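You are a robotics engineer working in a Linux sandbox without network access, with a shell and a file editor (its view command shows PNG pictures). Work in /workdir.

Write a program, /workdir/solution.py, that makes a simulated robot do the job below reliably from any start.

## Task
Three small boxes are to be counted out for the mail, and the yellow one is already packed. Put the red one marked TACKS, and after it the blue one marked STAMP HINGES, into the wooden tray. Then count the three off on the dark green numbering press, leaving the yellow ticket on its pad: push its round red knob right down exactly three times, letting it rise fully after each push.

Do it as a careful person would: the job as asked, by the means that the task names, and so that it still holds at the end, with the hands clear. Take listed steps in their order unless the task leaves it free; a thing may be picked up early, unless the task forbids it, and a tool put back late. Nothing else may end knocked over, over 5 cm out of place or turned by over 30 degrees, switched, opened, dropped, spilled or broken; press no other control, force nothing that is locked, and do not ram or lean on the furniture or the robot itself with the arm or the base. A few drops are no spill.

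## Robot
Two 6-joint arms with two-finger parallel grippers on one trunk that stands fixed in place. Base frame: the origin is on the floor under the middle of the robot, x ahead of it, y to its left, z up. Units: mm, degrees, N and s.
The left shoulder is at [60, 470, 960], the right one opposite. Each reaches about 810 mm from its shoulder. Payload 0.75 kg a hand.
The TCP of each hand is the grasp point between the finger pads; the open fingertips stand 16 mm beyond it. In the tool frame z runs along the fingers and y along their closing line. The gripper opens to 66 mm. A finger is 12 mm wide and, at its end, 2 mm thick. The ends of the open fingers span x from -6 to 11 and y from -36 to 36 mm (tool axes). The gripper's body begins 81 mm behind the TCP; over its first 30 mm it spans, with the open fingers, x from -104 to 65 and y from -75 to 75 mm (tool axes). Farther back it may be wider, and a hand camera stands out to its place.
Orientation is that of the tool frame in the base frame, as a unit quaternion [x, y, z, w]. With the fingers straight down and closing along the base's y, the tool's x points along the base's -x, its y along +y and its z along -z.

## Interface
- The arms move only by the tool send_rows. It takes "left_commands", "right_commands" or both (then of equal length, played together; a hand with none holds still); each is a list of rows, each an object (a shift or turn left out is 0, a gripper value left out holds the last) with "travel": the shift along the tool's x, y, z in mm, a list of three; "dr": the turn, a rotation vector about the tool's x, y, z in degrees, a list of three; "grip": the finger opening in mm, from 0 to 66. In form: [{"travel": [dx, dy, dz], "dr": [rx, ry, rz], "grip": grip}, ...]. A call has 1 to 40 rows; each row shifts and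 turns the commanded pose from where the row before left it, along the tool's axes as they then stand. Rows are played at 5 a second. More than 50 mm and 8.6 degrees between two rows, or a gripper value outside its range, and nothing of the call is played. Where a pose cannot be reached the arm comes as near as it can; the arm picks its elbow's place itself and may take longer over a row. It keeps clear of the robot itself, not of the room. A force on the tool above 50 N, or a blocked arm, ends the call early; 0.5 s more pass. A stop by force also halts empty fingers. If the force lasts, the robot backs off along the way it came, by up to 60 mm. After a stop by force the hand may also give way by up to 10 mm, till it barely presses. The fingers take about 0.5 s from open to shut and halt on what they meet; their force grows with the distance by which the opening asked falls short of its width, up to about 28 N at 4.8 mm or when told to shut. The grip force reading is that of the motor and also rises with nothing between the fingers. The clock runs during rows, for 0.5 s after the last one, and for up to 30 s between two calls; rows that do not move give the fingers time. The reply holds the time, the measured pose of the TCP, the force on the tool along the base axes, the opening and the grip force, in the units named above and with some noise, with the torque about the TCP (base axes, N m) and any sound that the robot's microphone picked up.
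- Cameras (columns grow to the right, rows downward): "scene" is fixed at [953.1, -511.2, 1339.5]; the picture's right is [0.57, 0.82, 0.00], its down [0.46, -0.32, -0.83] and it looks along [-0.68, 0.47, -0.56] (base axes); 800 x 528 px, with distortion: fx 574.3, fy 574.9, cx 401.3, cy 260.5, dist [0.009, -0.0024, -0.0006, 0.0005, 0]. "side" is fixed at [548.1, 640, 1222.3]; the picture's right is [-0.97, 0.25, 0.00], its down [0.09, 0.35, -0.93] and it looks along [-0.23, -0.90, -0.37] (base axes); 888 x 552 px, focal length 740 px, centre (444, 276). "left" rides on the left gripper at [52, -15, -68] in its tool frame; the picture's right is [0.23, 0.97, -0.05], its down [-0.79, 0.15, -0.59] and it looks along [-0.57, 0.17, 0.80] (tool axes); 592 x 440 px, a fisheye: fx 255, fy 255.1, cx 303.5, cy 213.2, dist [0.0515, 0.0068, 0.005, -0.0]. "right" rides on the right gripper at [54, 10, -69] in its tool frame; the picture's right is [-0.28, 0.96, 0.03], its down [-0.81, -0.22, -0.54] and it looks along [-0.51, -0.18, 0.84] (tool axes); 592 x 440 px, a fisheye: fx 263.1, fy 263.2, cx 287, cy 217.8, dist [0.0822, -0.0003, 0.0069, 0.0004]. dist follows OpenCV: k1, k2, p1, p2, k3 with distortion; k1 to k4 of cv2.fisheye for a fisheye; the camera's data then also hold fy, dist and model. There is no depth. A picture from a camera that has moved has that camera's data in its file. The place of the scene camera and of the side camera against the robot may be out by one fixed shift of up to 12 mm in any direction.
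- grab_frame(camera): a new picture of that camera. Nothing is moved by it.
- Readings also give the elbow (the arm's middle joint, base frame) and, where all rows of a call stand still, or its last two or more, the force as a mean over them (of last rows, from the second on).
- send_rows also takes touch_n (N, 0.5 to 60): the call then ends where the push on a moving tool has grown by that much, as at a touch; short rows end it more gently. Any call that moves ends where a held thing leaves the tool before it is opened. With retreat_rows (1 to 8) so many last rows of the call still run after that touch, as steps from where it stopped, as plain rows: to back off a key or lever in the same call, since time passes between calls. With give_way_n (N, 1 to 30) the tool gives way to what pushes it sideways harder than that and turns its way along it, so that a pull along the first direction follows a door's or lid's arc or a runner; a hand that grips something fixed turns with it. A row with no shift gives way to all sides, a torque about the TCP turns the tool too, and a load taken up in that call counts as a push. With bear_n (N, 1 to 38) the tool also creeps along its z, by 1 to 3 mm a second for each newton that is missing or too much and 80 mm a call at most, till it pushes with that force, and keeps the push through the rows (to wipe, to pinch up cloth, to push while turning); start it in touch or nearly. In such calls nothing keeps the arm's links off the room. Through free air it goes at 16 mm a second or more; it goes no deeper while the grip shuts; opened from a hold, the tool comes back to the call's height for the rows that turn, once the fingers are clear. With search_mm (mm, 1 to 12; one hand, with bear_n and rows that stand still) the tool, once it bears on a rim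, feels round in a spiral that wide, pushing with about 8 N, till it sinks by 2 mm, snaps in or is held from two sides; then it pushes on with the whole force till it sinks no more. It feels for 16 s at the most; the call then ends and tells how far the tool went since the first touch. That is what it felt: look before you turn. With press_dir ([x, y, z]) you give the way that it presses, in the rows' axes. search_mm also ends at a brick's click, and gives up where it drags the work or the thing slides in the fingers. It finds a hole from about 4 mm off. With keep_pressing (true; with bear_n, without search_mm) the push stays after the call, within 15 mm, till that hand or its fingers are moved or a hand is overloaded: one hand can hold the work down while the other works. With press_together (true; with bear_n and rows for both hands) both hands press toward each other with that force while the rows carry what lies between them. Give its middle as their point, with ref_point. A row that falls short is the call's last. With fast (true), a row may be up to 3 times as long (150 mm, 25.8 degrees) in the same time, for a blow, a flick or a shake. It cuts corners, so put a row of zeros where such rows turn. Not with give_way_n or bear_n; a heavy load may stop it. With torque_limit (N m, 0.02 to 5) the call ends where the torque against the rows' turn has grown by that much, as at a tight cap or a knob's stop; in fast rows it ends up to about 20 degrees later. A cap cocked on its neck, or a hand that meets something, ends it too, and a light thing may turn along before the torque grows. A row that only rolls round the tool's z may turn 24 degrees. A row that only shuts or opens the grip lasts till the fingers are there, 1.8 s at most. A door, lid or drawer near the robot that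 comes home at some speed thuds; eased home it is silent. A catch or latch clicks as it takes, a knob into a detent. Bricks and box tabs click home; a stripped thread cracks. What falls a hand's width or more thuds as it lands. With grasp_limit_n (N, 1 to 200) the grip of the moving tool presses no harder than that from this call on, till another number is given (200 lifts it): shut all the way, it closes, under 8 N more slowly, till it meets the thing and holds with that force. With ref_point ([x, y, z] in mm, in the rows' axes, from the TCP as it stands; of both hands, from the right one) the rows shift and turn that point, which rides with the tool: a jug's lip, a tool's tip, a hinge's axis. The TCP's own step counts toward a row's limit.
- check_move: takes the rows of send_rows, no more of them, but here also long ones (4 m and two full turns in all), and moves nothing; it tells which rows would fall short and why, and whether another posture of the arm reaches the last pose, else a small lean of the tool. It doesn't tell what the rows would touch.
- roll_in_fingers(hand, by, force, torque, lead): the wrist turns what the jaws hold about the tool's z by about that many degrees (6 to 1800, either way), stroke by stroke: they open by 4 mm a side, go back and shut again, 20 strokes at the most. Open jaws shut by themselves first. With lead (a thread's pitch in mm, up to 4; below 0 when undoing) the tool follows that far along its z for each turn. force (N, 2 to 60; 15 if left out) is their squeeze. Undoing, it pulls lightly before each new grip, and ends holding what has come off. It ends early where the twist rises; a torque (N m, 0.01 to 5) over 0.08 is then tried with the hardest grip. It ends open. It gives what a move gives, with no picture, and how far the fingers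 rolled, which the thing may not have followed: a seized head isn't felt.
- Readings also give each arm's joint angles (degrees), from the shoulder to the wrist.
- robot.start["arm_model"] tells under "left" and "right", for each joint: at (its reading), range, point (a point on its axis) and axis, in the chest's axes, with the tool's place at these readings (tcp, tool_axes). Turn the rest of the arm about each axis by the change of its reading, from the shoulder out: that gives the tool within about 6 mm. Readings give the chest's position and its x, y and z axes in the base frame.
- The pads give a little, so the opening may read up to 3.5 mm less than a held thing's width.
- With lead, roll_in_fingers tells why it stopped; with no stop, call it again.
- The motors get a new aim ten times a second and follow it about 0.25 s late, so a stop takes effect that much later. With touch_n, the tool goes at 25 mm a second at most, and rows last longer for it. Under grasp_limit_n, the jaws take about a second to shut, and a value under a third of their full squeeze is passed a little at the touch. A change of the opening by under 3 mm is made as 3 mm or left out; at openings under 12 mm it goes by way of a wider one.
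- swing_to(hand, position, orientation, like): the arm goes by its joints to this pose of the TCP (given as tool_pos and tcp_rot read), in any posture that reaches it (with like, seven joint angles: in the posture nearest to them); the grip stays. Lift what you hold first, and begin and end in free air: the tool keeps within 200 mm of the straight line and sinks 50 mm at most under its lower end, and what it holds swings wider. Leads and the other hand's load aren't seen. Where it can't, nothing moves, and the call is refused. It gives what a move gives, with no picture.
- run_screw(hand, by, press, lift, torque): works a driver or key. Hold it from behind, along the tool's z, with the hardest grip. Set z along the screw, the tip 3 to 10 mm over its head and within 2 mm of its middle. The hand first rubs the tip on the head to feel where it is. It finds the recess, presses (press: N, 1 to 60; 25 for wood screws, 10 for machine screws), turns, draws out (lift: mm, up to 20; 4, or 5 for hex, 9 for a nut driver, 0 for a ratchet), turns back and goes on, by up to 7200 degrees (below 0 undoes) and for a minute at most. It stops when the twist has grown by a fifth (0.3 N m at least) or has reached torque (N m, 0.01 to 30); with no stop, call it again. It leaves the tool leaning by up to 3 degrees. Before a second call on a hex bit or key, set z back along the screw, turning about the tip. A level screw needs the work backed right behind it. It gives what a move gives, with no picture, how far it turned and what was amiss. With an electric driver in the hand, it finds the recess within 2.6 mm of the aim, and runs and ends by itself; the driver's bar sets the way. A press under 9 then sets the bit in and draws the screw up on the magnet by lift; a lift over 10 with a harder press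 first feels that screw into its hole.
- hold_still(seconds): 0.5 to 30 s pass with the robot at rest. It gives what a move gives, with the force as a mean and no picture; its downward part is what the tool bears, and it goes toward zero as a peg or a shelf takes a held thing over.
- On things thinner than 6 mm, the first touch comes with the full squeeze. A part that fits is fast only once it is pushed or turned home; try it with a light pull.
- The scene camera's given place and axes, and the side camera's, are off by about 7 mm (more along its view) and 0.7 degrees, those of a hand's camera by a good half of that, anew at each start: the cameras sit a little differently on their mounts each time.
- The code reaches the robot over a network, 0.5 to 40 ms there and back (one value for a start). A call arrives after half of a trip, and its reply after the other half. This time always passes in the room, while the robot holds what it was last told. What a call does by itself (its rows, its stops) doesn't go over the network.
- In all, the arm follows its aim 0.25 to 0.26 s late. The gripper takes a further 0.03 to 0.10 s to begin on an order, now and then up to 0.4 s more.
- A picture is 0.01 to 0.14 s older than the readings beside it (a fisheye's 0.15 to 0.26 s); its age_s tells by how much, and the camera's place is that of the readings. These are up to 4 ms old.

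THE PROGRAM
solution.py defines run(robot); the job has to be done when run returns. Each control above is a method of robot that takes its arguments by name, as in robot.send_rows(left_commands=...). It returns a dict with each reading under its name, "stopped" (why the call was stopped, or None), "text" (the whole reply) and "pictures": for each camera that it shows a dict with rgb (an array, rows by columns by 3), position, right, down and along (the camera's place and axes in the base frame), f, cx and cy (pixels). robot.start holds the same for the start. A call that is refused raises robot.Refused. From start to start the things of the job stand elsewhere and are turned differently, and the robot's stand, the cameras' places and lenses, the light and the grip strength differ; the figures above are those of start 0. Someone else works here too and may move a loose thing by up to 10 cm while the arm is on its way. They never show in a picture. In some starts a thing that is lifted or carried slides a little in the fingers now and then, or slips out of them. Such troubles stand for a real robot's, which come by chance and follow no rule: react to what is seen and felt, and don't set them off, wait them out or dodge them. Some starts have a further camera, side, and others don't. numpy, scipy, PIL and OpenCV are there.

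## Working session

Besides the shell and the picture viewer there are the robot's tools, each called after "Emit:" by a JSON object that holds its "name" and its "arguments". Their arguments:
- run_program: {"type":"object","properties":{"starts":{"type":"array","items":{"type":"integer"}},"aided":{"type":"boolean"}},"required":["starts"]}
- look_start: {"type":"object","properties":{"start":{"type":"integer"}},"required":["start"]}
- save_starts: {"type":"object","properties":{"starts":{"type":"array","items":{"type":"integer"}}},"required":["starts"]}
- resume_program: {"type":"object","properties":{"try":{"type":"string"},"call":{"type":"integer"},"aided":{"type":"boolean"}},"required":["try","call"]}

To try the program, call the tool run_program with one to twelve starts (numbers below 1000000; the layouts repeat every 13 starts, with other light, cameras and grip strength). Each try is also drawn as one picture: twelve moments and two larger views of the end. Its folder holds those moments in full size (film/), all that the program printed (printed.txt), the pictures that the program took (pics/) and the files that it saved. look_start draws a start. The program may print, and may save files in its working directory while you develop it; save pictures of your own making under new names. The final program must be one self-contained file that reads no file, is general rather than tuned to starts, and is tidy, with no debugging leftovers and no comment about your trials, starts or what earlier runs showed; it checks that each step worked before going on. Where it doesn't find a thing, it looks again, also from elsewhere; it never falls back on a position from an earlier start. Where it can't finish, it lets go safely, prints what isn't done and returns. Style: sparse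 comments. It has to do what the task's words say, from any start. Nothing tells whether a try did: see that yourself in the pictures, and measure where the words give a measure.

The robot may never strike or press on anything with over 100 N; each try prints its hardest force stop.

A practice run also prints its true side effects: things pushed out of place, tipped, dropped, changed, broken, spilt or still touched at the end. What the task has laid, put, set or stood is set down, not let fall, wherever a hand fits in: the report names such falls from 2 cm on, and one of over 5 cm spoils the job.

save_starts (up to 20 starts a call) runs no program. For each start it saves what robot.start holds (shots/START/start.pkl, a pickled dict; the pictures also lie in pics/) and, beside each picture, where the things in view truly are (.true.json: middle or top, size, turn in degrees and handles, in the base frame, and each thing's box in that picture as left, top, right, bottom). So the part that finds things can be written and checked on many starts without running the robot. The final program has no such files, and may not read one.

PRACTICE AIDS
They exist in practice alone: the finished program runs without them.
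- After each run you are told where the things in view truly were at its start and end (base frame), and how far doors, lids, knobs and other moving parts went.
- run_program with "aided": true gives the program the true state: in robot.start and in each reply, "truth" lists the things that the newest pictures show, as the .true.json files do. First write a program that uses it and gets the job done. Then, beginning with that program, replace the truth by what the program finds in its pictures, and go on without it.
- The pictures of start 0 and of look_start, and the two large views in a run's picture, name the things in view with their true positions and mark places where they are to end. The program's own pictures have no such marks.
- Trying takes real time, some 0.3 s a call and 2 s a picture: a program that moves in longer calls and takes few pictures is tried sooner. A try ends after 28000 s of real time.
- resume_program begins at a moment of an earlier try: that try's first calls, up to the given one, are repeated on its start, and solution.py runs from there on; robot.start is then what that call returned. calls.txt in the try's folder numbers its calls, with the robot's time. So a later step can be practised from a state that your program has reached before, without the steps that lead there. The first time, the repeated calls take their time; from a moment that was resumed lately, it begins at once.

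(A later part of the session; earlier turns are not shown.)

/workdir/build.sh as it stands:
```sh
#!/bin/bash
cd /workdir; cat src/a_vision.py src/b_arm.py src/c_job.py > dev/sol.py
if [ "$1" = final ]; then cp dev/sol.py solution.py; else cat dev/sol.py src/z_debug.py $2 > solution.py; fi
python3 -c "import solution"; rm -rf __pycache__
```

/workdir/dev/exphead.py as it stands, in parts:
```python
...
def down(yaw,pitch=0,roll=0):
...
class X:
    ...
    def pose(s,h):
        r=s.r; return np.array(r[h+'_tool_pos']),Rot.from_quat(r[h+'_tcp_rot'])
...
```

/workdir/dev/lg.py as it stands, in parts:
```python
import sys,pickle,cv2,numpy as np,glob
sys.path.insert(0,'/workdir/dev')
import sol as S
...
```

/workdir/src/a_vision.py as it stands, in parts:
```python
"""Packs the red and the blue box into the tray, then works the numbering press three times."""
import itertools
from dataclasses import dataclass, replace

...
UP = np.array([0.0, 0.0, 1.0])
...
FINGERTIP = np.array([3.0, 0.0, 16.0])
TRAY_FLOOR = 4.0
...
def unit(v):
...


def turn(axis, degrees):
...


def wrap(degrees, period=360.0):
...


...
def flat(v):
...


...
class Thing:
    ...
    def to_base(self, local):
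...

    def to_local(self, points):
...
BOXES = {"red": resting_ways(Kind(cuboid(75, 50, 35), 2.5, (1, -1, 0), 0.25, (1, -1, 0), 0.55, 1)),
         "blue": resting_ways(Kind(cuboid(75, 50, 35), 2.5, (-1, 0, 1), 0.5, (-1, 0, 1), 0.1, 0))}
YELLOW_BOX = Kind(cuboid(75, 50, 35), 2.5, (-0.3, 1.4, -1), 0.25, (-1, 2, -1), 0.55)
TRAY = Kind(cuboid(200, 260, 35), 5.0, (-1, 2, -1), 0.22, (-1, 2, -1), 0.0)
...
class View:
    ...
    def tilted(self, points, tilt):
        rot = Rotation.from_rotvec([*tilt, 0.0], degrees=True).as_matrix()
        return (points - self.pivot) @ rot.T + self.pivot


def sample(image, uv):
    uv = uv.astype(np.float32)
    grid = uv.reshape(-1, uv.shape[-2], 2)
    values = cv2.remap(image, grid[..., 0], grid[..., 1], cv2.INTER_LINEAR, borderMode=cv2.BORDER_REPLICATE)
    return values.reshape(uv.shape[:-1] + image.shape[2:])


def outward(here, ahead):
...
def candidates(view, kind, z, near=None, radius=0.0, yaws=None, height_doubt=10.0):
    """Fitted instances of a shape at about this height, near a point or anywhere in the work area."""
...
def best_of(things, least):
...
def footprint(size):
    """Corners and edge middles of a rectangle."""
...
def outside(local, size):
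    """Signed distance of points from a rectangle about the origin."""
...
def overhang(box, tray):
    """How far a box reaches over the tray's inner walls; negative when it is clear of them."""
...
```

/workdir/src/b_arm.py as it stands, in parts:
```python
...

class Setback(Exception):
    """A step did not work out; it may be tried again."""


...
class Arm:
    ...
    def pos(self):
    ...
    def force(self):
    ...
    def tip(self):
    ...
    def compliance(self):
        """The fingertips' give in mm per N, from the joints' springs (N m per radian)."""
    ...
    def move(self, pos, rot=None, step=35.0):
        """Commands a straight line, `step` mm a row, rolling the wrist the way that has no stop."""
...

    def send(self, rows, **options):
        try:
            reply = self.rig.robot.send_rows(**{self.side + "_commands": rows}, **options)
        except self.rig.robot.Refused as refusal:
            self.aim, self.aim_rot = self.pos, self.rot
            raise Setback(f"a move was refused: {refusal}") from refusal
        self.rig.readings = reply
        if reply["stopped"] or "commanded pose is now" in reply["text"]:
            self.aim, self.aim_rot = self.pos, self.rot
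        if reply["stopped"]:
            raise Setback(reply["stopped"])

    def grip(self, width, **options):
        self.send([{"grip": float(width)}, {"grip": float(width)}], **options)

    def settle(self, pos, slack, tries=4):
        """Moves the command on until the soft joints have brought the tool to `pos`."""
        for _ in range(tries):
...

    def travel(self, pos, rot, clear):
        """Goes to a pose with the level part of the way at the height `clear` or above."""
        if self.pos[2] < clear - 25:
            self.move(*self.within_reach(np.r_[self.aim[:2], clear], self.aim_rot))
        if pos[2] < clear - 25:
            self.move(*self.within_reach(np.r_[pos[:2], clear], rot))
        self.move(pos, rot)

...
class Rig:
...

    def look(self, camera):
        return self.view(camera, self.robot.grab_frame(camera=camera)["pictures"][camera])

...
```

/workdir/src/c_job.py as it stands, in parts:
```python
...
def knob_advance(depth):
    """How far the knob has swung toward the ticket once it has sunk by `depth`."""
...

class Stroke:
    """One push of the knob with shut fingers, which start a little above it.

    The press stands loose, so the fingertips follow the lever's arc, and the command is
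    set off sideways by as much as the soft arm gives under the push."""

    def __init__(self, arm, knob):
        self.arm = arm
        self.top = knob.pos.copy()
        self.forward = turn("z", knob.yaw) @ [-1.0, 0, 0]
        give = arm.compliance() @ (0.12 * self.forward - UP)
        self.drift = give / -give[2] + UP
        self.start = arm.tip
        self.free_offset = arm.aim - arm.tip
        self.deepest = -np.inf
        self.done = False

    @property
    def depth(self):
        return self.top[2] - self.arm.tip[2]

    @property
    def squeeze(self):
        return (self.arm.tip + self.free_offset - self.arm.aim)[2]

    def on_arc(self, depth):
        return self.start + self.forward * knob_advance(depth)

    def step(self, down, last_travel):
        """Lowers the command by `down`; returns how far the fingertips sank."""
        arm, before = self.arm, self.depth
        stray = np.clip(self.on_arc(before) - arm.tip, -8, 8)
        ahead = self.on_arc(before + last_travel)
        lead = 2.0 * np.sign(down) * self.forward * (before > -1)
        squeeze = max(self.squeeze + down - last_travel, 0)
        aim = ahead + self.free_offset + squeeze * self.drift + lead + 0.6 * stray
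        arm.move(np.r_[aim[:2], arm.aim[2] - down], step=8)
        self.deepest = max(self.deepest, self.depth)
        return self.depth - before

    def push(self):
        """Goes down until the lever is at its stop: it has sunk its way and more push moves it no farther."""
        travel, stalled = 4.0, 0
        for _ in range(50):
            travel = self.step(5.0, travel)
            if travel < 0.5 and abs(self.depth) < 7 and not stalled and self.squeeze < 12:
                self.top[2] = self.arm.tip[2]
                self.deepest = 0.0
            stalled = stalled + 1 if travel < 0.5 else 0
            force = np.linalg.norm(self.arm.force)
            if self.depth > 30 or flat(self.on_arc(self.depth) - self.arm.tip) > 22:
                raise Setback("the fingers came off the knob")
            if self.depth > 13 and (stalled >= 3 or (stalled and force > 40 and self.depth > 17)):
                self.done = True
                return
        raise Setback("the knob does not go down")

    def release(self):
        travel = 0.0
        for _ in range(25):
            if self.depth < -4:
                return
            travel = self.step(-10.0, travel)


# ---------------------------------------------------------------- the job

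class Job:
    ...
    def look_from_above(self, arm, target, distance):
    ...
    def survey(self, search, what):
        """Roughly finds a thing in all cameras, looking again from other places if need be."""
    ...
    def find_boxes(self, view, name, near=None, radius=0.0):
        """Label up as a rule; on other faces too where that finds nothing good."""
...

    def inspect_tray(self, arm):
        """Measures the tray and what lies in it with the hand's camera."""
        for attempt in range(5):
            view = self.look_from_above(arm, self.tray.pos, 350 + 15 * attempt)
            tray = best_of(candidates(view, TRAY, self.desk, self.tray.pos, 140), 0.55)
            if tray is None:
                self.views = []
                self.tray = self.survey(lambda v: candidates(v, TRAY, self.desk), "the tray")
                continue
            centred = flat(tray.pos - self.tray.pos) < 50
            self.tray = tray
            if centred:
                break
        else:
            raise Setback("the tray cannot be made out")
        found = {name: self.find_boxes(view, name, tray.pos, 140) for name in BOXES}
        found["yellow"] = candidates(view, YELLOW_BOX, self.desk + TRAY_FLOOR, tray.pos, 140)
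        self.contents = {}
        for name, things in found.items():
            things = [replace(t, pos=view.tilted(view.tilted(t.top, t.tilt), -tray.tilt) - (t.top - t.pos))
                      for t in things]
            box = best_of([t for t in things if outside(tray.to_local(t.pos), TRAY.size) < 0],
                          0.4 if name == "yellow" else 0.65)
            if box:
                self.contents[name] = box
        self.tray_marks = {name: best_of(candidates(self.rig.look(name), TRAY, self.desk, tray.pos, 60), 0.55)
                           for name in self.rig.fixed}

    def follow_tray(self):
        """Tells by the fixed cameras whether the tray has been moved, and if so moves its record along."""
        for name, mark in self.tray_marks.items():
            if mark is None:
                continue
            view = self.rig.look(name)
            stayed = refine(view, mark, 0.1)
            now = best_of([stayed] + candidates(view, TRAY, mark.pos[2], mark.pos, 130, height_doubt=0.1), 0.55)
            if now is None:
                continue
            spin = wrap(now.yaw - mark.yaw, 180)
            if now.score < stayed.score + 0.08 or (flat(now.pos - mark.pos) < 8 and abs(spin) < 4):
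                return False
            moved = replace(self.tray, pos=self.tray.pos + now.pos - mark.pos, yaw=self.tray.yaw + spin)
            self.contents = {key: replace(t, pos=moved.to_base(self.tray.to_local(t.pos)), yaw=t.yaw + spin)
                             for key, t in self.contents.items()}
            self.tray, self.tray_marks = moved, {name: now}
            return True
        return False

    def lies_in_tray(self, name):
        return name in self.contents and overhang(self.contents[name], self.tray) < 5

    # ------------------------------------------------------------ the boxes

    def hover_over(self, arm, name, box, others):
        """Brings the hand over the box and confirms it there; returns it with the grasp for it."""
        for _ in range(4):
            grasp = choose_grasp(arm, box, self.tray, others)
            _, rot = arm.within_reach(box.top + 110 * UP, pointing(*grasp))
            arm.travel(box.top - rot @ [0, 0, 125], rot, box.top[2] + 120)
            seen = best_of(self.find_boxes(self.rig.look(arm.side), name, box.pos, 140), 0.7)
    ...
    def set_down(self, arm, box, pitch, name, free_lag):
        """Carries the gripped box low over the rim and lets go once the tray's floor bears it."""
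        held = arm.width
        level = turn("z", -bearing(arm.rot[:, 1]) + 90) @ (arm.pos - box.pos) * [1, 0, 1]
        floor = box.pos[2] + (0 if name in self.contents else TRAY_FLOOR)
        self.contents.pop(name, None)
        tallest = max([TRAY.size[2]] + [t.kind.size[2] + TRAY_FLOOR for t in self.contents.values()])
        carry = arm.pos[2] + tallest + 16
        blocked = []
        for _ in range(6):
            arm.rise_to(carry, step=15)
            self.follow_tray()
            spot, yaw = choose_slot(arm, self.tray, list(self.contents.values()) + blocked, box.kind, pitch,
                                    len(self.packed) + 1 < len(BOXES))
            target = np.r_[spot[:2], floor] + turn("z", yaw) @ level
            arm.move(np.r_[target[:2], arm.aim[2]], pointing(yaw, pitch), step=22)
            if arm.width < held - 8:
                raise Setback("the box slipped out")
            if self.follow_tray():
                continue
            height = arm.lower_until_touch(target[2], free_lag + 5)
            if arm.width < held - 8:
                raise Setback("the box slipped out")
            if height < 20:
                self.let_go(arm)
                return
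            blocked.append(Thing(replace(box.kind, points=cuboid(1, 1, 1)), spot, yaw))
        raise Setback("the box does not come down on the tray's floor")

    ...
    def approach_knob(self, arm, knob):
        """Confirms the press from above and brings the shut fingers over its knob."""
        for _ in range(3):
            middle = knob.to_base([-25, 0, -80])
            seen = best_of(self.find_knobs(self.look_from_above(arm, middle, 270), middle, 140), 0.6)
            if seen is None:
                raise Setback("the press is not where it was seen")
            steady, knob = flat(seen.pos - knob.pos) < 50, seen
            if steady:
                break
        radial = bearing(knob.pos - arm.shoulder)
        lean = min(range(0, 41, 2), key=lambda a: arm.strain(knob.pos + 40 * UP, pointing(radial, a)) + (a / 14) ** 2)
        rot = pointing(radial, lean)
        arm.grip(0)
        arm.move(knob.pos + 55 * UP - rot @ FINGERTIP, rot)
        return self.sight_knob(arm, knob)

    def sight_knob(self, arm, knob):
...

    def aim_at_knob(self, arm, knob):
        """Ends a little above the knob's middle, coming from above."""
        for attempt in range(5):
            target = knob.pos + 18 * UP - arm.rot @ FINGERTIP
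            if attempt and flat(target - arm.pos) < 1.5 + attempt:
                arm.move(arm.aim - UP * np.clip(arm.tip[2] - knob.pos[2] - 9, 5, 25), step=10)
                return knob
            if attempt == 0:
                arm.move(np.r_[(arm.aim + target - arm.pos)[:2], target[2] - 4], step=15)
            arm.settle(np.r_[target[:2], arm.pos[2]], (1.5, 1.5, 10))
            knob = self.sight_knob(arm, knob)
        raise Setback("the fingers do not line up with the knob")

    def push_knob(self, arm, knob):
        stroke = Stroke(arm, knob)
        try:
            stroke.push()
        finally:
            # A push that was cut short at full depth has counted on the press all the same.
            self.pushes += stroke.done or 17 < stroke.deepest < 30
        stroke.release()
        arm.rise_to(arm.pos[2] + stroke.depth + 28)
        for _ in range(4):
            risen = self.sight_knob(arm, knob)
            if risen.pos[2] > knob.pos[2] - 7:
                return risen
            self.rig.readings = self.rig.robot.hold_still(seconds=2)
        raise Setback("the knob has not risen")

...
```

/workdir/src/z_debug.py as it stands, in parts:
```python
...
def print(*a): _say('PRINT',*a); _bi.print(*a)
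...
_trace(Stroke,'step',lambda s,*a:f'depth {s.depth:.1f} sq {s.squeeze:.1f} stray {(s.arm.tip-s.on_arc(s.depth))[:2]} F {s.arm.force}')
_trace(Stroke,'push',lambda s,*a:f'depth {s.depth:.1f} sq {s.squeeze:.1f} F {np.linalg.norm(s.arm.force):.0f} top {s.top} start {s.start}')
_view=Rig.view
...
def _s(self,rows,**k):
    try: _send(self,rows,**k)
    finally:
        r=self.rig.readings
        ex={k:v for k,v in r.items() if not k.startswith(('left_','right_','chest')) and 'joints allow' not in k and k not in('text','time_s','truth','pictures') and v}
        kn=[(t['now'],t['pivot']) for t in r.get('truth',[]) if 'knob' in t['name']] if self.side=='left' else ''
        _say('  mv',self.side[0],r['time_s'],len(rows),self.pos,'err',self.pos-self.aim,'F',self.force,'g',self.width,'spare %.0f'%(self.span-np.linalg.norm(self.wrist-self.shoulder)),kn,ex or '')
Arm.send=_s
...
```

View /workdir/view/m.png

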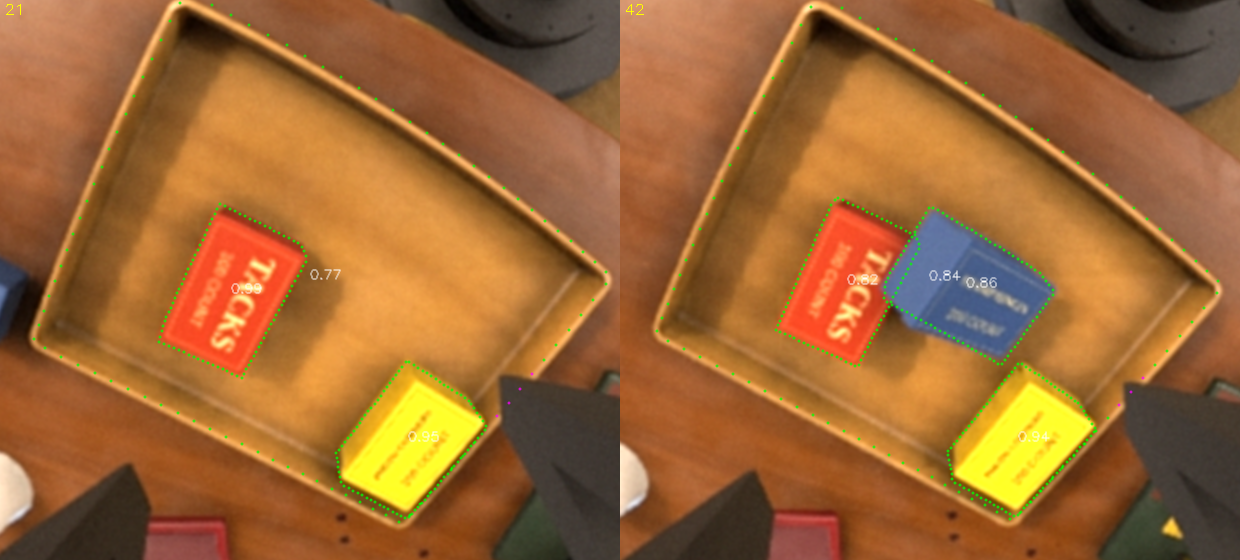

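```bash
cd /workdir && cat > /tmp/p.py <<'E'
import re
def sub(f,a,b):
    s=open(f).read(); assert s.count(a)==1,(f,a,s.count(a)); open(f,'w').write(s.replace(a,b))
def between(f,a,b,new):
    s=open(f).read(); i=s.index(a); j=s.index(b,i); open(f,'w').write(s[:i]+new+s[j:])
A,B,C,Z=['/workdir/src/'+n for n in('a_vision.py','b_arm.py','c_job.py','z_debug.py')]
E
cp /tmp/p.py dev/patch.py
cat > /tmp/e.py <<'E'
import sys; sys.path.insert(0,'/workdir/dev')
from patch import *
sub(A,'import itertools\n','import copy\nimport itertools\n')
sub(A,'''        return (points - self.pivot) @ rot.T + self.pivot
''','''        return (points - self.pivot) @ rot.T + self.pivot

    def levelled(self, tilt):
        """The same picture with a known tilt taken out of the camera's pose."""
        view = copy.copy(self)
        rot = Rotation.from_rotvec([*-tilt, 0.0], degrees=True).as_matrix()
        view.pos, view.axes, view.tilt_doubt = self.tilted(self.pos, -tilt), rot @ self.axes, 0.1
        view.blockers = [planes @ rot.T for planes in self.blockers]
        return view
''')
open(A,'a').write('''

def gap_between(a, b):
    return min(outside(p.to_local(q.to_base(footprint(q.kind.size))), p.kind.size).min() for p, q in ((a, b), (b, a)))
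''')
between(B,'    def send(self','    def grip(','''    def send(self, rows, **options):
        try:
            reply = self.rig.robot.send_rows(**{self.side + "_commands": rows}, **options)
        except self.rig.robot.Refused as refusal:
            self.rebase()
            raise Setback(f"a move was refused: {refusal}") from refusal
        self.rig.readings = reply
        if reply["stopped"] or "out of reach" in reply["text"]:
            self.rebase()
        if reply["stopped"]:
            raise Setback(reply["stopped"])

    def rebase(self):
        """Works out the command anew after a move was cut short; the joints' springs keep their load."""
        self.aim, self.aim_rot = self.pos - self.compliance() @ self.force + SAG * UP, self.rot

''')
sub(B,'''class Setback(''','''SAG = 3.0


class Setback(''')
sub(B,'''    def travel(self''','''    def sink_to(self, z):
        for _ in range(8):
            if self.pos[2] < z + 3:
                return
            self.move(self.aim - UP * np.clip(self.pos[2] - z, 6, 20), step=10)

    def travel(self''')
sub(B,'''    def look(self, camera):
''','''    def wait(self, seconds):
        self.readings = self.robot.hold_still(seconds=seconds)

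    def look(self, camera):
        if camera in self.arms:
            self.wait(0.5)  # pictures are older than the readings
''')
between(C,'class Stroke:','# ---------------------------------------------------------------- the job','''class Stroke:
    """One push of the knob with shut fingers, which start a little above it, on their way down.

    The press stands loose, so the fingertips follow the lever's arc, and the command is
    set off sideways by as much as the soft arm gives under the push."""

    def __init__(self, arm, knob):
        self.arm = arm
        self.seen_top = knob.pos
        self.felt_top = None
        self.forward = turn("z", knob.yaw) @ [-1.0, 0, 0]
        give = arm.compliance() @ (0.12 * self.forward - UP)
        self.drift = give / -give[2] + UP
        self.free_offset = arm.aim - arm.tip
        self.free_force = arm.force[2]
        self.deepest = -np.inf
        self.bottomed = False

    @property
    def top(self):
        return self.seen_top if self.felt_top is None else self.felt_top

    @property
    def depth(self):
        return self.top[2] - self.arm.tip[2]

    @property
    def squeeze(self):
        return (self.arm.tip + self.free_offset - self.arm.aim)[2]

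    @property
    def load(self):
        return self.arm.force[2] - self.free_force

    def on_arc(self, depth):
        return self.top + self.forward * knob_advance(depth)

    def step(self, down, last_travel):
        """Lowers the command by `down`; returns how far the fingertips sank."""
        arm, before = self.arm, self.depth
        stray = np.clip(self.on_arc(before) - arm.tip, -8, 8)
        lead = 2.0 * np.sign(down) * self.forward * (before > -1)
        easing = unit(arm.force * [1, 1, 0]) * np.clip((np.linalg.norm(arm.force) - 38) / 2, 0, 3)
        squeeze = max(self.squeeze + down - last_travel, 0)
        aim = (self.on_arc(before + last_travel) + self.free_offset + squeeze * self.drift
               + lead + easing + 0.6 * stray)
        arm.move(np.r_[aim[:2], arm.aim[2] - down], step=8)
        self.deepest = max(self.deepest, self.depth)
        return self.depth - before

    def push(self):
        """Goes down until the lever is at its stop: it has sunk its way and more push moves it no farther."""
        travel, stalled = 4.0, 0
        for _ in range(50):
            travel = self.step(5.0, travel)
            stalled = stalled + 1 if travel < 0.5 else 0
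            if self.felt_top is None and self.load > 5 and self.depth < 6:
                self.felt_top, self.deepest = self.arm.tip, 0.0
            if self.depth > 32 or flat(self.on_arc(self.depth) - self.arm.tip) > 22:
                raise Setback("the fingers came off the knob")
            straining = np.linalg.norm(self.arm.force) > 42
            if self.depth > 13 and (stalled >= 3 or (stalled and straining and self.depth > 17)):
                self.bottomed = True
                return
            if straining and self.load > 35:
                break
        raise Setback("the knob does not go down")

    def release(self):
        travel = 0.0
        for _ in range(25):
            if self.depth < -4:
                return
            travel = self.step(-10.0, travel)


''')
between(C,'    def inspect_tray(','    def follow_tray(','''    def move_tray_record(self, tray):
        spin = wrap(tray.yaw - self.tray.yaw, 180)
        tray = replace(tray, yaw=self.tray.yaw + spin)
        self.contents = {name: replace(t, pos=tray.to_base(self.tray.to_local(t.pos)), yaw=t.yaw + spin)
                         for name, t in self.contents.items()}
        self.tray = tray

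    def inspect_tray(self, arm):
        """Measures the tray and what lies in it with the hand's camera; what is hidden stays on record."""
        for attempt in range(5):
            view = self.look_from_above(arm, self.tray.pos, 350 + 15 * attempt)
            tray = best_of(candidates(view, TRAY, self.desk, self.tray.pos, 140), 0.55)
            if tray is None:
                self.views = []
                self.move_tray_record(self.survey(lambda v: candidates(v, TRAY, self.desk), "the tray"))
                continue
            centred = flat(tray.pos - self.tray.pos) < 50
            self.move_tray_record(tray)
            if centred:
                break
        else:
            raise Setback("the tray cannot be made out")
        view = view.levelled(tray.tilt)
        found = {name: self.find_boxes(view, name, tray.pos, 140) for name in BOXES}
        found["yellow"] = candidates(view, YELLOW_BOX, tray.pos[2] + TRAY_FLOOR, tray.pos, 140, height_doubt=2.0)
        for name, things in found.items():
            box = best_of([t for t in things if outside(tray.to_local(t.pos), TRAY.size) < 0],
                          0.4 if name == "yellow" else 0.65)
            if box:
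                self.contents[name] = box
        self.tray_marks = {name: best_of(candidates(self.rig.look(name), TRAY, self.desk, tray.pos, 60), 0.55)
                           for name in self.rig.fixed}

''')
between(C,'            moved = replace(self.tray','            return True\n','''            self.move_tray_record(replace(now, pos=self.tray.pos + now.pos - mark.pos, yaw=self.tray.yaw + spin))
            self.tray_marks = {name: now}
''')
between(C,'    def lies_in_tray(','    # ------------------------------------------------------------ the boxes','''    def lies_in_tray(self, name):
        """Whether the box is inside the walls and rests on no other box."""
        box = self.contents.get(name)
        return (box is not None and overhang(box, self.tray) < 2
                and all(gap_between(box, other) > 0 for other in self.contents.values() if other is not box))

''')
sub(C,'''        floor = box.pos[2] + (0 if name in self.contents else TRAY_FLOOR)
''','')
sub(C,'np.r_[spot[:2], floor]','np.r_[spot[:2], self.desk + TRAY_FLOOR]')
sub(C,'carry = arm.pos[2] + tallest + 16','carry = max(self.desk + tallest, box.pos[2]) + level[2] + 20')
between(C,'    def aim_at_knob(','    def push_knob(','''    def aim_at_knob(self, arm, knob):
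        """Ends a little above the knob's middle, coming from above."""
        for attempt in range(5):
            target = knob.pos - arm.rot @ FINGERTIP
            if attempt and flat(target - arm.pos) < 2 + attempt:
                arm.sink_to(min(target[2] + 18, arm.pos[2] - 7))
                return knob
            arm.move(np.r_[(arm.aim + target - arm.pos)[:2], target[2] + 38], step=15)
            arm.settle(target, (2, 2, np.inf))
            knob = self.sight_knob(arm, knob)
        raise Setback("the fingers do not line up with the knob")

''')
sub(C,'knob.pos + 55 * UP','knob.pos + 65 * UP')
sub(C,'stroke.done or 17 < stroke.deepest < 30','stroke.bottomed or (stroke.felt_top is not None and stroke.deepest > 17)')
sub(C,'self.rig.readings = self.rig.robot.hold_still(seconds=2)','self.rig.wait(2)')
sub(Z,"top {s.top} start {s.start}","seen {s.seen_top} felt {s.felt_top} load {s.load:.0f} free {s.free_force}")
sub(Z,"'g',self.width,","'res',self.pos-self.aim-self.compliance()@self.force,'g',self.width,")
sub(Z,"k not in('text',","k not in('stops so far','text',")
E
python3 /tmp/e.py && ./build.sh
```

```text
(no output)
```

Emit:
{"name": "run_program", "arguments": {"starts": [1,2,3,4,5,6], "aided": true}}

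```text
start 1: the program ran to its end; ended at 162 s after 181 calls; force stops 0; side effects: none; picture: runs/008_start1/film.png
truly, at the start (base frame, mm): supply box middle [324.0, -172.0, 741.0], turned -95.0 degrees; outgoing mail tray top [502.0, 16.0, 727.0], turned -165.0 degrees; supply box middle [629.0, -237.0, 741.0], turned -3.0 degrees; numbering press knob middle [498.0, 266.0, 798.0], turned to -0.0 degrees (shut 0.0, open 18.0); supply box middle [521.0, 120.0, 745.0], turned -165.0 degrees; lot ticket middle [468.0, 263.0, 736.0], turned -174.0 degrees; numbering press middle [501.0, 267.0, 766.0], turned -84.0 degrees; outgoing mail tray middle [502.0, 16.0, 741.0], turned -165.0 degrees
truly, at the end (base frame, mm): supply box middle [496.0, -47.0, 745.0], turned -165.0 degrees; outgoing mail tray top [503.0, 16.0, 727.0], turned -165.0 degrees; supply box middle [476.0, 37.0, 745.0], turned 29.0 degrees; numbering press knob middle [505.0, 263.0, 798.0], turned to -0.0 degrees (shut 0.0, open 18.0); lot ticket middle [476.0, 260.0, 736.0], turned -174.0 degrees; numbering press middle [509.0, 264.0, 766.0], turned -84.0 degrees
truly, parts that move: numbering press knob turns from 0 (shut) to 18 (open) degrees: -0 at the start, -0 to 16.8 on the way, -0 at the end; desk right top drawer slides from 0 (shut) to 360 (open) mm: 0 at the start, 0 to 0 on the way, 0 at the end; desk right second drawer slides from 0 (shut) to 360 (open) mm: 0 at the start, 0 to 0 on the way, 0 at the end; postal scale tare key slides from 0 (shut) to 3 (open) mm: -0 at the start, -0 to -0 on the way, -0 at the end; postage printer print key slides from 0 (shut) to 3 (open) mm: -0 at the start, -0 to -0 on the way, -0 at the end
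Done: both boxes packed and the knob pushed three times.

start 2: the program ran to its end; ended at 251 s after 271 calls; force stops 0; side effects: none; picture: runs/008_start2/film.png
truly, at the start (base frame, mm): supply box middle [342.0, -356.0, 742.0], turned 146.0 degrees; outgoing mail tray top [423.0, -128.0, 728.0], turned -166.0 degrees; supply box middle [570.0, -387.0, 742.0], turned 95.0 degrees; numbering press knob middle [476.0, 146.0, 800.0], turned to -0.0 degrees (shut 0.0, open 18.0); supply box middle [445.0, -25.0, 746.0], turned -166.0 degrees; lot ticket middle [451.0, 131.0, 737.0], turned -149.0 degrees; outgoing mail tray middle [423.0, -128.0, 742.0], turned -166.0 degrees; numbering press middle [479.0, 148.0, 767.0], turned -59.0 degrees; receipt card middle [640.0, 17.0, 725.0], turned -109.0 degrees; ink pad middle [645.0, -160.0, 731.0], turned -85.0 degrees
truly, at the end (base frame, mm): supply box middle [459.0, -171.0, 746.0], turned -153.0 degrees; outgoing mail tray top [424.0, -127.0, 728.0], turned -166.0 degrees; supply box middle [394.0, -109.0, 746.0], turned -168.0 degrees; numbering press knob middle [479.0, 134.0, 800.0], turned to -0.0 degrees (shut 0.0, open 18.0); bookplate card middle [585.0, 404.0, 725.0], turned -70.0 degrees; outgoing mail tray middle [424.0, -127.0, 742.0], turned -166.0 degrees; lot ticket middle [454.0, 118.0, 737.0], turned -149.0 degrees; numbering press middle [482.0, 135.0, 767.0], turned -59.0 degrees
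truly, parts that move: numbering press knob turns from 0 (shut) to 18 (open) degrees: -0 at the start, -0 to 16.8 on the way, -0 at the end; desk right top drawer slides from 0 (shut) to 360 (open) mm: 0 at the start, 0 to 0 on the way, 0 at the end; postal scale tare key slides from 0 (shut) to 3 (open) mm: -0 at the start, -0 to -0 on the way, -0 at the end; postage printer print key slides from 0 (shut) to 3 (open) mm: -0 at the start, -0 to -0 on the way, -0 at the end; desk right second drawer slides from 0 (shut) to 360 (open) mm: 0 at the start, 0 to 0 on the way, 0 at the end
blue box: the box is no longer under the hand
blue box: stopped in row 6 (right hand): the held thing left the tool; the commanded pose is now the measured one
Done: both boxes packed and the knob pushed three times.

start 3: the program ran to its end; ended at 194 s after 214 calls; force stops 0; side effects: none; picture: runs/008_start3/film.png
truly, at the start (base frame, mm): supply box middle [348.0, -383.0, 745.0], turned -121.0 degrees; outgoing mail tray top [433.0, -163.0, 732.0], turned -166.0 degrees; supply box middle [595.0, -327.0, 745.0], turned -9.0 degrees; numbering press knob middle [473.0, 102.0, 803.0], turned to -0.0 degrees (shut 0.0, open 18.0); supply box middle [454.0, -60.0, 749.0], turned -166.0 degrees; lot ticket middle [443.0, 103.0, 741.0], turned 178.0 degrees; outgoing mail tray middle [433.0, -163.0, 745.0], turned -166.0 degrees; numbering press middle [477.0, 102.0, 771.0], turned -92.0 degrees
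truly, at the end (base frame, mm): supply box middle [464.0, -201.0, 749.0], turned -152.0 degrees; outgoing mail tray top [436.0, -160.0, 732.0], turned -166.0 degrees; supply box middle [409.0, -128.0, 749.0], turned 118.0 degrees; numbering press knob middle [481.0, 94.0, 803.0], turned to -0.0 degrees (shut 0.0, open 18.0); outgoing mail tray middle [436.0, -160.0, 745.0], turned -166.0 degrees; bookplate card middle [596.0, 419.0, 729.0], turned -94.0 degrees
truly, parts that move: numbering press knob turns from 0 (shut) to 18 (open) degrees: -0 at the start, -0 to 16.8 on the way, -0 at the end; desk right top drawer slides from 0 (shut) to 360 (open) mm: 0 at the start, 0 to 0 on the way, 0 at the end; postal scale tare key slides from 0 (shut) to 3 (open) mm: -0 at the start, -0 to -0 on the way, -0 at the end; desk right second drawer slides from 0 (shut) to 360 (open) mm: 0 at the start, 0 to 0 on the way, 0 at the end; postage printer print key slides from 0 (shut) to 3 (open) mm: -0 at the start, -0 to -0 on the way, -0 at the end
Done: both boxes packed and the knob pushed three times.

start 4: the program ran to its end; ended at 196 s after 221 calls; force stops 0; side effects: none; picture: runs/008_start4/film.png
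truly, at the start (base frame, mm): supply box middle [386.0, -344.0, 756.0], turned 39.0 degrees; outgoing mail tray top [415.0, -105.0, 742.0], turned -172.0 degrees; supply box middle [501.0, -308.0, 756.0], turned -68.0 degrees; numbering press knob middle [435.0, 157.0, 813.0], turned to -0.0 degrees (shut 0.0, open 18.0); supply box middle [446.0, -4.0, 760.0], turned -172.0 degrees; outgoing mail tray middle [415.0, -105.0, 756.0], turned -172.0 degrees; lot ticket middle [406.0, 156.0, 751.0], turned -178.0 degrees; numbering press middle [439.0, 157.0, 781.0], turned -88.0 degrees; receipt card middle [571.0, 48.0, 739.0], turned -90.0 degrees
truly, at the end (base frame, mm): supply box middle [454.0, -167.0, 760.0], turned 8.0 degrees; outgoing mail tray top [416.0, -105.0, 742.0], turned -172.0 degrees; supply box middle [395.0, -89.0, 760.0], turned 8.0 degrees; numbering press knob middle [436.0, 156.0, 813.0], turned to -0.0 degrees (shut 0.0, open 18.0); bookplate card middle [518.0, 445.0, 739.0], turned -148.0 degrees; lot ticket middle [407.0, 155.0, 751.0], turned -178.0 degrees; numbering press middle [440.0, 156.0, 781.0], turned -88.0 degrees; boxed video tape middle [663.0, -400.0, 833.0], turned -111.0 degrees; outgoing mail tray middle [416.0, -105.0, 756.0], turned -172.0 degrees
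truly, parts that move: numbering press knob turns from 0 (shut) to 18 (open) degrees: -0 at the start, -0 to 16.8 on the way, -0 at the end; desk right top drawer slides from 0 (shut) to 360 (open) mm: 34.2 at the start, 34.2 to 34.2 on the way, 34.2 at the end; desk right second drawer slides from 0 (shut) to 360 (open) mm: 0 at the start, 0 to 0 on the way, 0 at the end; postal scale tare key slides from 0 (shut) to 3 (open) mm: -0 at the start, -0 to -0 on the way, -0 at the end
red box: the box is no longer under the hand
Done: both boxes packed and the knob pushed three times.

start 5: the program ran to its end; ended at 290 s after 309 calls; force stops 0; side effects: none; picture: runs/008_start5/film.png
truly, at the start (base frame, mm): supply box middle [639.0, -257.0, 739.0], turned -81.0 degrees; outgoing mail tray top [460.0, -96.0, 726.0], turned 179.0 degrees; supply box middle [499.0, -349.0, 739.0], turned -72.0 degrees; numbering press knob middle [466.0, 178.0, 797.0], turned to -0.0 degrees (shut 0.0, open 18.0); supply box middle [507.0, -2.0, 743.0], turned 179.0 degrees; lot ticket middle [439.0, 166.0, 735.0], turned -156.0 degrees; outgoing mail tray middle [460.0, -96.0, 739.0], turned 179.0 degrees; numbering press middle [470.0, 179.0, 765.0], turned -66.0 degrees; receipt card middle [629.0, 80.0, 723.0], turned -88.0 degrees; ink pad middle [666.0, -110.0, 729.0], turned -76.0 degrees
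truly, at the end (base frame, mm): supply box middle [482.0, -149.0, 743.0], turned -2.0 degrees; outgoing mail tray top [459.0, -93.0, 726.0], turned 178.0 degrees; supply box middle [439.0, -59.0, 743.0], turned 102.0 degrees; numbering press knob middle [466.0, 178.0, 797.0], turned to -0.0 degrees (shut 0.0, open 18.0); lot ticket middle [439.0, 166.0, 735.0], turned -156.0 degrees; bookplate card middle [558.0, 440.0, 723.0], turned -67.0 degrees; numbering press middle [470.0, 179.0, 765.0], turned -66.0 degrees
truly, parts that move: numbering press knob turns from 0 (shut) to 18 (open) degrees: -0 at the start, -0 to 16.8 on the way, -0 at the end; desk right top drawer slides from 0 (shut) to 360 (open) mm: 0 at the start, 0 to 0 on the way, 0 at the end; postage printer print key slides from 0 (shut) to 3 (open) mm: -0 at the start, -0 to -0 on the way, -0 at the end; desk right second drawer slides from 0 (shut) to 360 (open) mm: 37.4 at the start, 37.4 to 37.4 on the way, 37.4 at the end; postal scale tare key slides from 0 (shut) to 3 (open) mm: -0 at the start, -0 to -0 on the way, -0 at the end
red box: the box is no longer under the hand
red box: the fingers do not line up with the box
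red box: nothing was felt under the box
Done: both boxes packed and the knob pushed three times.

start 6: the program ran to its end; ended at 161 s after 177 calls; force stops 0; side effects: none; picture: runs/008_start6/film.png
truly, at the start (base frame, mm): supply box middle [425.0, -307.0, 740.0], turned -161.0 degrees; outgoing mail tray top [385.0, -26.0, 726.0], turned -180.0 degrees; supply box middle [310.0, -364.0, 740.0], turned 150.0 degrees; numbering press knob middle [411.0, 203.0, 797.0], turned to -0.0 degrees (shut 0.0, open 18.0); supply box middle [429.0, 69.0, 744.0], turned -180.0 degrees; outgoing mail tray middle [385.0, -26.0, 740.0], turned -180.0 degrees; lot ticket middle [381.0, 205.0, 735.0], turned 178.0 degrees; numbering press middle [414.0, 203.0, 765.0], turned -92.0 degrees; receipt card middle [570.0, 79.0, 723.0], turned -69.0 degrees; book middle [653.0, -305.0, 840.0], turned -150.0 degrees; ink pad middle [591.0, -98.0, 729.0], turned -126.0 degrees; small parcel middle [614.0, 273.0, 752.0], turned -106.0 degrees
truly, at the end (base frame, mm): supply box middle [400.0, -74.0, 744.0], turned -164.0 degrees; outgoing mail tray top [385.0, -26.0, 726.0], turned -180.0 degrees; supply box middle [353.0, 5.0, 744.0], turned -74.0 degrees; numbering press knob middle [423.0, 201.0, 797.0], turned to -0.0 degrees (shut 0.0, open 18.0); lot ticket middle [394.0, 202.0, 735.0], turned 178.0 degrees; numbering press middle [427.0, 201.0, 765.0], turned -92.0 degrees; bookplate card middle [538.0, 464.0, 723.0], turned -65.0 degrees; book middle [653.0, -305.0, 840.0], turned -150.0 degrees; small parcel middle [614.0, 273.0, 752.0], turned -106.0 degrees
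truly, parts that move: numbering press knob turns from 0 (shut) to 18 (open) degrees: -0 at the start, -0 to 16.8 on the way, -0 at the end; desk right top drawer slides from 0 (shut) to 360 (open) mm: 0 at the start, 0 to 0 on the way, 0 at the end; postal scale tare key slides from 0 (shut) to 3 (open) mm: -0 at the start, -0 to -0 on the way, -0 at the end; desk right second drawer slides from 0 (shut) to 360 (open) mm: 31.9 at the start, 31.9 to 31.9 on the way, 31.9 at the end
Done: both boxes packed and the knob pushed three times.
```

```bash
cd /workdir && cat > dev/sm.py <<'E'
import sys,re,glob,numpy as np
np.set_printoptions(precision=0,suppress=True)
def vec(s): return np.array([float(x) for x in re.findall(r'-?\d+\.?\d*(?:e-?\d+)?',s)])
def moves(d):
    for l in open(d+'/trace.txt'):
        m=re.match(r'  mv (\w) (\S+) (\d+) \[(.*?)\] err \[(.*?)\] F \[(.*?)\] res \[(.*?)\] g (\S+) spare (\S+) (.*)',l)
        if m:
            k=re.search(r'\[\((.*?)\)\]',m[10])
            yield dict(side=m[1],t=float(m[2]),n=int(m[3]),pos=vec(m[4]),err=vec(m[5]),F=vec(m[6]),res=vec(m[7]),g=float(m[8]),spare=float(m[9]),knob=vec(k[1]) if k else None)
        else: yield l.rstrip()
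if __name__=='__main__':
  for d in sorted(sum([glob.glob(f'/workdir/runs/{a}*') for a in sys.argv[1:]],[])):
    L=list(moves(d)); M=[m for m in L if isinstance(m,dict)]
    R=np.array([m['res'] for m in M if m['side']=='r']); 
    out=[d.split('/')[-1],'res',np.median(R,0),R.std(0),'touch',[l.split()[2] for l in L if isinstance(l,str) and 'lower_until' in l],L[-1][:7]]
    print(*out)
    last=None;P=[]
    for l in L:
        if isinstance(l,dict): last=l
        elif l.startswith('# push'):
            m=re.search(r'depth (\S+) sq (\S+) F (\S+) seen \[(.*?)\] felt (None|\[.*?\]) load (\S+) free (\S+)',l)
            P.append(f"d{m[1]} F{m[3]} L{m[6]} felt{'--' if m[5]=='None' else vec(m[5])-vec(m[4])} k{'' if last['knob'] is None else (last['knob'][0],)}{'' if last['knob'] is None else last['knob'][1:3]}".replace('np.float64',''))
    ks=[m['knob'][0] for m in M if m['knob'] is not None]; n=0;up=True
    for k in ks:
        if up and k>3: n+=1;up=False
        if k<.3: up=True
    print('   ',n if ks else '',' | '.join(P))
E
python3 dev/sm.py 008; grep -n -B32 -A6 "do not line up" runs/008_start5/trace.txt | cut -c1-170 | tail -42
```

```text
008_start1 res [0. 2. 2.] [ 4.  6. 11.] touch ['-0.6', '5.3'] cpu 13.
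    3 d16.2 F24 L16 felt[-2. -1.  0.] k((16.8),)[562. 274.] | d16.2 F25 L15 felt[-1. -1.  1.] k((16.8),)[567. 272.] | d16.2 F29 L19 felt-- k((16.8),)[571. 270.]
008_start2 res [ 2.  1. -2.] [6. 3. 7.] touch ['-1.5', '25.5', '-1.0'] cpu 24.
    3 d18.3 F45 L40 felt[ 1. -0.  2.] k((16.8),)[534. 179.] | d18.5 F44 L37 felt[ 0. -0.  1.] k((16.8),)[536. 176.] | d18.0 F46 L37 felt[-0. -2.  0.] k((16.8),)[536. 168.]
008_start3 res [-2. -1. -5.] [6. 4. 7.] touch ['0.0', '1.1'] cpu 13.
    3 d19.1 F44 L36 felt[ 1. -2.  5.] k((16.8),)[542.  97.] | d19.6 F42 L34 felt[ 0. -0.  4.] k((16.8),)[543.  95.] | d20.0 F41 L33 felt[ 1. -1.  4.] k((16.8),)[547.  91.]
008_start4 res [-2. -1. -3.] [5. 3. 6.] touch ['-1.3', '-0.8'] cpu 17.
    3 d18.9 F44 L38 felt[1. 0. 3.] k((16.8),)[502. 159.] | d19.1 F43 L39 felt[-2. -0.  3.] k((16.8),)[501. 159.] | d19.3 F46 L39 felt[ 0. -0.  3.] k((16.8),)[502. 158.]
008_start5 res [ -3.  -2. -12.] [ 9.  4. 15.] touch ['-11.6', '-9.1', '0.5'] cpu 32.
    3 d17.6 F22 L14 felt-- k((16.8),)[527. 204.] | d16.3 F25 L14 felt-- k((16.8),)[527. 204.] | d16.3 F27 L17 felt-- k((16.8),)[527. 204.]
008_start6 res [ 1. -1. -2.] [4. 4. 7.] touch ['1.0', '3.6'] cpu 13.
    3 d16.2 F24 L16 felt-- k((16.8),)[478. 200.] | d16.8 F30 L20 felt-- k((16.8),)[486. 199.] | d16.6 F27 L18 felt-- k((16.8),)[490. 198.]
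35-  mv r 34.5 18 [ 637.8 -321.   878.5] err [-2.4  0.4  0.5] F [-12.   -2.7   3. ] res [2.  0.6 3.8] g 66.0 spare 134  
36-  mv r 35.2 1 [ 641.3 -320.5  857.9] err [1.1 0.9 6.1] F [2.9 0.7 4.7] res [-4.6 -0.6 -7.2] g 66.0 spare 134  
37-pic 16 right
38-# hover_over (<[ 712.4 -325.1  721.3] yaw 101.2 s 0.98 tilt [0.9 0.3] h 35 pic 16>,(285.1,5.0,20.0)) 
39-  mv r 37.7 4 [ 709.1 -325.4  801.6] err [-1.7  2.5  0.4] F [-26.1  -6.4   1.9] res [11.7  7.4 19.8] g 66.0 spare 7  
40-  mv r 38.5 1 [ 711.8 -327.3  801.4] err [-0.6  3.2  0.2] F [-28.   -6.6   2.8] res [12.8  7.7 18.8] g 66.0 spare 5  
41-pic 17 right
42-  mv r 40.2 1 [ 704.1 -328.9  780.6] err [ -5.4   0.5 -20.6] F [27.9  6.4 -4.3] res [-19.3  -3.5 -37.5] g 66.0 spare 7  
43-  mv r 41.2 2 [ 713.7 -326.8  816.9] err [-0.7 -0.3  0.7] F [-22.5  -6.4   1.9] res [ 8.7  6.7 15.1] g 66.0 spare 2  
44-  mv r 42.1 2 [ 703.1 -326.7  775.3] err [ -6.5  -0.9 -25.9] F [33.3  7.4 -7. ] res [-21.7  -4.2 -41.9] g 66.0 spare 6  
45-  mv r 43.0 2 [ 714.3 -324.7  815.9] err [-1.2  0.5 -0.3] F [-17.1  -4.3   1.9] res [5.9 3.8 9.4] g 66.0 spare 1  
46-pic 18 right
47-  mv r 44.8 1 [ 704.4 -326.5  781.3] err [ -6.4   0.3 -28.9] F [33.1  8.9 -7.2] res [-19.9  -7.7 -43.8] g 66.0 spare 5  
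48-  mv r 45.7 2 [ 714.  -325.   824.5] err [-2.   1.8 -0.7] F [-20.1  -4.4   1.9] res [ 6.6  3.5 10.8] g 66.0 spare 1  
49-  mv r 46.6 2 [ 706.5 -326.   787.4] err [ -5.1   2.  -23.2] F [29.2  7.5 -4.9] res [-18.1  -4.1 -39. ] g 66.0 spare 4  
50-  mv r 47.5 2 [ 713.  -326.   820.1] err [-1.7  2.  -5.5] F [-18.1  -4.4   1.4] res [6.2 5.1 6. ] g 66.0 spare 2  
51-pic 19 right
52-  mv r 49.5 2 [ 705.6 -327.1  786.7] err [ -5.2   0.2 -26.5] F [30.6  8.4 -6. ] res [-17.8  -7.8 -41.2] g 66.0 spare 4  
53-  mv r 50.5 2 [ 714.3 -325.7  827.6] err [-0.3 -0.4 -0.6] F [-18.1  -5.1   1.2] res [ 7.   4.9 11. ] g 66.0 spare 1  
54-  mv r 51.5 2 [ 703.6 -325.2  784.6] err [ -6.2  -0.5 -28.6] F [35.2  9.  -6.2] res [-22.1  -7.5 -47.5] g 66.0 spare 5  
55-  mv r 52.4 2 [ 714.1 -323.   826.5] err [-1.5  1.7 -1.7] F [-16.1  -3.6   2. ] res [4.8 3.1 6.1] g 66.0 spare 1  
56-pic 20 right
57-  mv r 54.4 2 [ 704.3 -324.6  785. ] err [ -7.1   1.3 -28.2] F [32.6  8.4 -6.3] res [-21.1  -5.3 -44.1] g 66.0 spare 4  
58-  mv r 55.3 2 [ 713.  -323.1  818.4] err [ -9.3  -3.6 -17.1] F [-20.2  -5.    1.1] res [-0.  0. -3.] g 66.0 spare 2  {'right hand out of reach, approached as far as th
59-  mv r 56.1 1 [ 703.2 -325.   785. ] err [-15.8  -4.5 -42. ] F [34.5  9.6 -7. ] res [-30.2 -13.6 -58.5] g 66.0 spare 6  
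60-  mv r 57.0 2 [ 714.5 -323.4  827.9] err [-11.   -3.7 -14.1] F [-15.7  -3.9   2.7] res [-5.7 -1.2 -8.4] g 66.0 spare 1  
61-pic 21 right
62-  mv r 59.0 2 [ 704.7 -325.8  782.9] err [-15.8  -4.8 -44.1] F [33.4  8.6 -7.2] res [-29.6 -11.5 -58.9] g 66.0 spare 4  
63-  mv r 59.9 2 [ 715.2 -324.1  829.2] err [-10.   -4.3 -12.8] F [-16.3  -3.3   3.2] res [-4.4 -4.1 -8.1] g 66.0 spare 1  
64-  mv r 60.8 2 [ 704.6 -326.2  783.8] err [-14.8  -5.9 -43.2] F [32.7  7.4 -6.1] res [-29.7  -9.6 -59.7] g 66.0 spare 5  
65-  mv r 61.7 2 [ 714.2 -323.6  826.3] err [-10.1  -4.9 -15.7] F [-19.8  -4.5   1.9] res [-1.8 -2.8 -4.6] g 66.0 spare 1  
66-pic 22 right
67:PRINT red box: the fingers do not line up with the box
68-  mv r 63.7 2 [ 714.4 -323.5  826.6] err [ -9.9  -4.8 -15.4] F [-18.8  -4.5   2.1] res [-2.4 -2.1 -5.6] g 66.0 spare 1  
69-pic 23 scene
70-pic 24 side
71-pic 25 left
72-pic 26 right
73-# survey <[ 719.6 -312.7  724.2] yaw 104.9 s 0.99 tilt [-0.  0.] h 35 pic 24> 
```

```bash
cd /workdir && grep -n -E "^# (survey|hover|line_up|choose_slot|lower)|PRINT" runs/008_start5/trace.txt | cut -c1-150; grep -B8 "nothing was felt" runs/008_start5/trace.txt | cut -c1-150
```

```text
7:# survey <[471.7 -89.3 727.2] yaw -1.2 s 0.92 tilt [ 0. -0.] h 35 pic 0> 
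8:# survey <[ 649.8 -254.3  728.4] yaw 99.3 s 0.96 tilt [-0. -0.] h 35 pic 0> 
17:# hover_over (<[ 642.6 -255.9  723.7] yaw 94.6 s 0.98 tilt [0.7 0.3] h 35 pic 7>,(99.3,15.0,-16.0)) 
20:PRINT red box: the box is no longer under the hand
28:# survey <[ 722.1 -311.7  723. ] yaw 105.1 s 0.99 tilt [-0.  0.] h 35 pic 10> 
38:# hover_over (<[ 712.4 -325.1  721.3] yaw 101.2 s 0.98 tilt [0.9 0.3] h 35 pic 16>,(285.1,5.0,20.0)) 
67:PRINT red box: the fingers do not line up with the box
73:# survey <[ 719.6 -312.7  724.2] yaw 104.9 s 0.99 tilt [-0.  0.] h 35 pic 24> 
82:# hover_over (<[ 713.3 -326.8  721.5] yaw 100.8 s 0.98 tilt [0.9 0.4] h 35 pic 30>,(284.9,5.0,20.0)) 
86:# line_up <[ 711.4 -323.8  721.5] yaw 101.8 s 0.94 tilt [ 2.4 -0.7] h 35 pic 31> 
97:# choose_slot ([ 487.5 -158.8  725.1],-4.8) 
119:PRINT red box: nothing was felt under the box
124:# lower_until_touch -11.6 
132:# survey <[ 499.1 -156.8  727.5] yaw 176.4 s 0.97 tilt [-1.3  0.3] h 35 pic 37> 
141:# hover_over (<[ 483.2 -154.4  725. ] yaw -3.2 s 0.99 tilt [-0.3 -1.7] h 35 pic 41>,(356.4,5.0,0.0)) 
147:# line_up <[ 489.3 -157.6  725.5] yaw -3.9 s 0.97 tilt [-0.8  0.7] h 35 pic 43> 
157:# choose_slot ([ 482.2 -149.9  727.7],-6.2) 
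175:# lower_until_touch -9.1 
189:# survey <[ 496.9 -351.9  722.9] yaw 106.9 s 0.96 tilt [0. 0.] h 35 pic 49> 
192:# hover_over (<[ 500.2 -349.1  720.3] yaw 104.7 s 0.97 tilt [1. 1.] h 35 pic 53>,(286.9,10.0,0.0)) 
195:# line_up <[ 499.3 -350.5  720.3] yaw 104.4 s 0.95 tilt [0.7 0.9] h 35 pic 54> 
205:# choose_slot ([439.2 -56.7 727.9],99.0) 
221:# lower_until_touch 0.5 
235:# survey <[475.9 173.7 863.1] yaw 23.3 s 0.90 tilt [ 0. -0.] h 23 pic 60> 
369:PRINT Done: both boxes packed and the knob pushed three times.
  mv r 105.9 1 [ 490.4 -159.2  770.3] err [-1.  -0.  -0.3] F [-4.6 -3.6 10.4] res [ -3.7  -1.5 -10.8] g 52.2 spare 89  
  mv r 106.7 1 [ 491.4 -160.5  763.8] err [ 0.  -1.3 -1.8] F [ 0.5 -0.2  6.3] res [ -5.   -3.9 -11.3] g 50.5 spare 89  
  mv r 107.4 1 [ 492.2 -161.   760.6] err [ 0.8 -1.8 -0. ] F [-5.4 -4.6  7.6] res [ 0.5 -0.6 -5.1] g 49.0 spare 90  
  mv r 108.1 1 [ 492.5 -161.8  758.3] err [ 1.1 -2.6  2.7] F [-8.5 -6.7 12.7] res [ 0.3 -1.9 -6.6] g 49.0 spare 90  
  mv r 108.8 1 [ 493.  -161.9  756.9] err [ 1.6 -2.7  6.3] F [-10.3  -8.4  17.2] res [-0.8 -2.3 -7.5] g 49.0 spare 90  
  mv r 109.6 1 [ 494.4 -161.5  752.3] err [ 3.  -2.3  6.7] F [-15.2 -14.   17.1] res [ 4.4  5.4 -0.5] g 49.5 spare 89  
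  mv r 110.3 1 [ 495.1 -161.4  748.7] err [ 3.7 -2.2  8.1] F [-11.8 -11.2  17.9] res [ 1.3  1.9 -4. ] g 49.2 spare 89  
  mv r 111.0 1 [ 495.8 -161.1  745.1] err [ 4.4 -1.9  9.5] F [-8.5 -7.8 18.8] res [-1.5 -2.5 -8. ] g 49.2 spare 88  
PRINT red box: nothing was felt under the box
```

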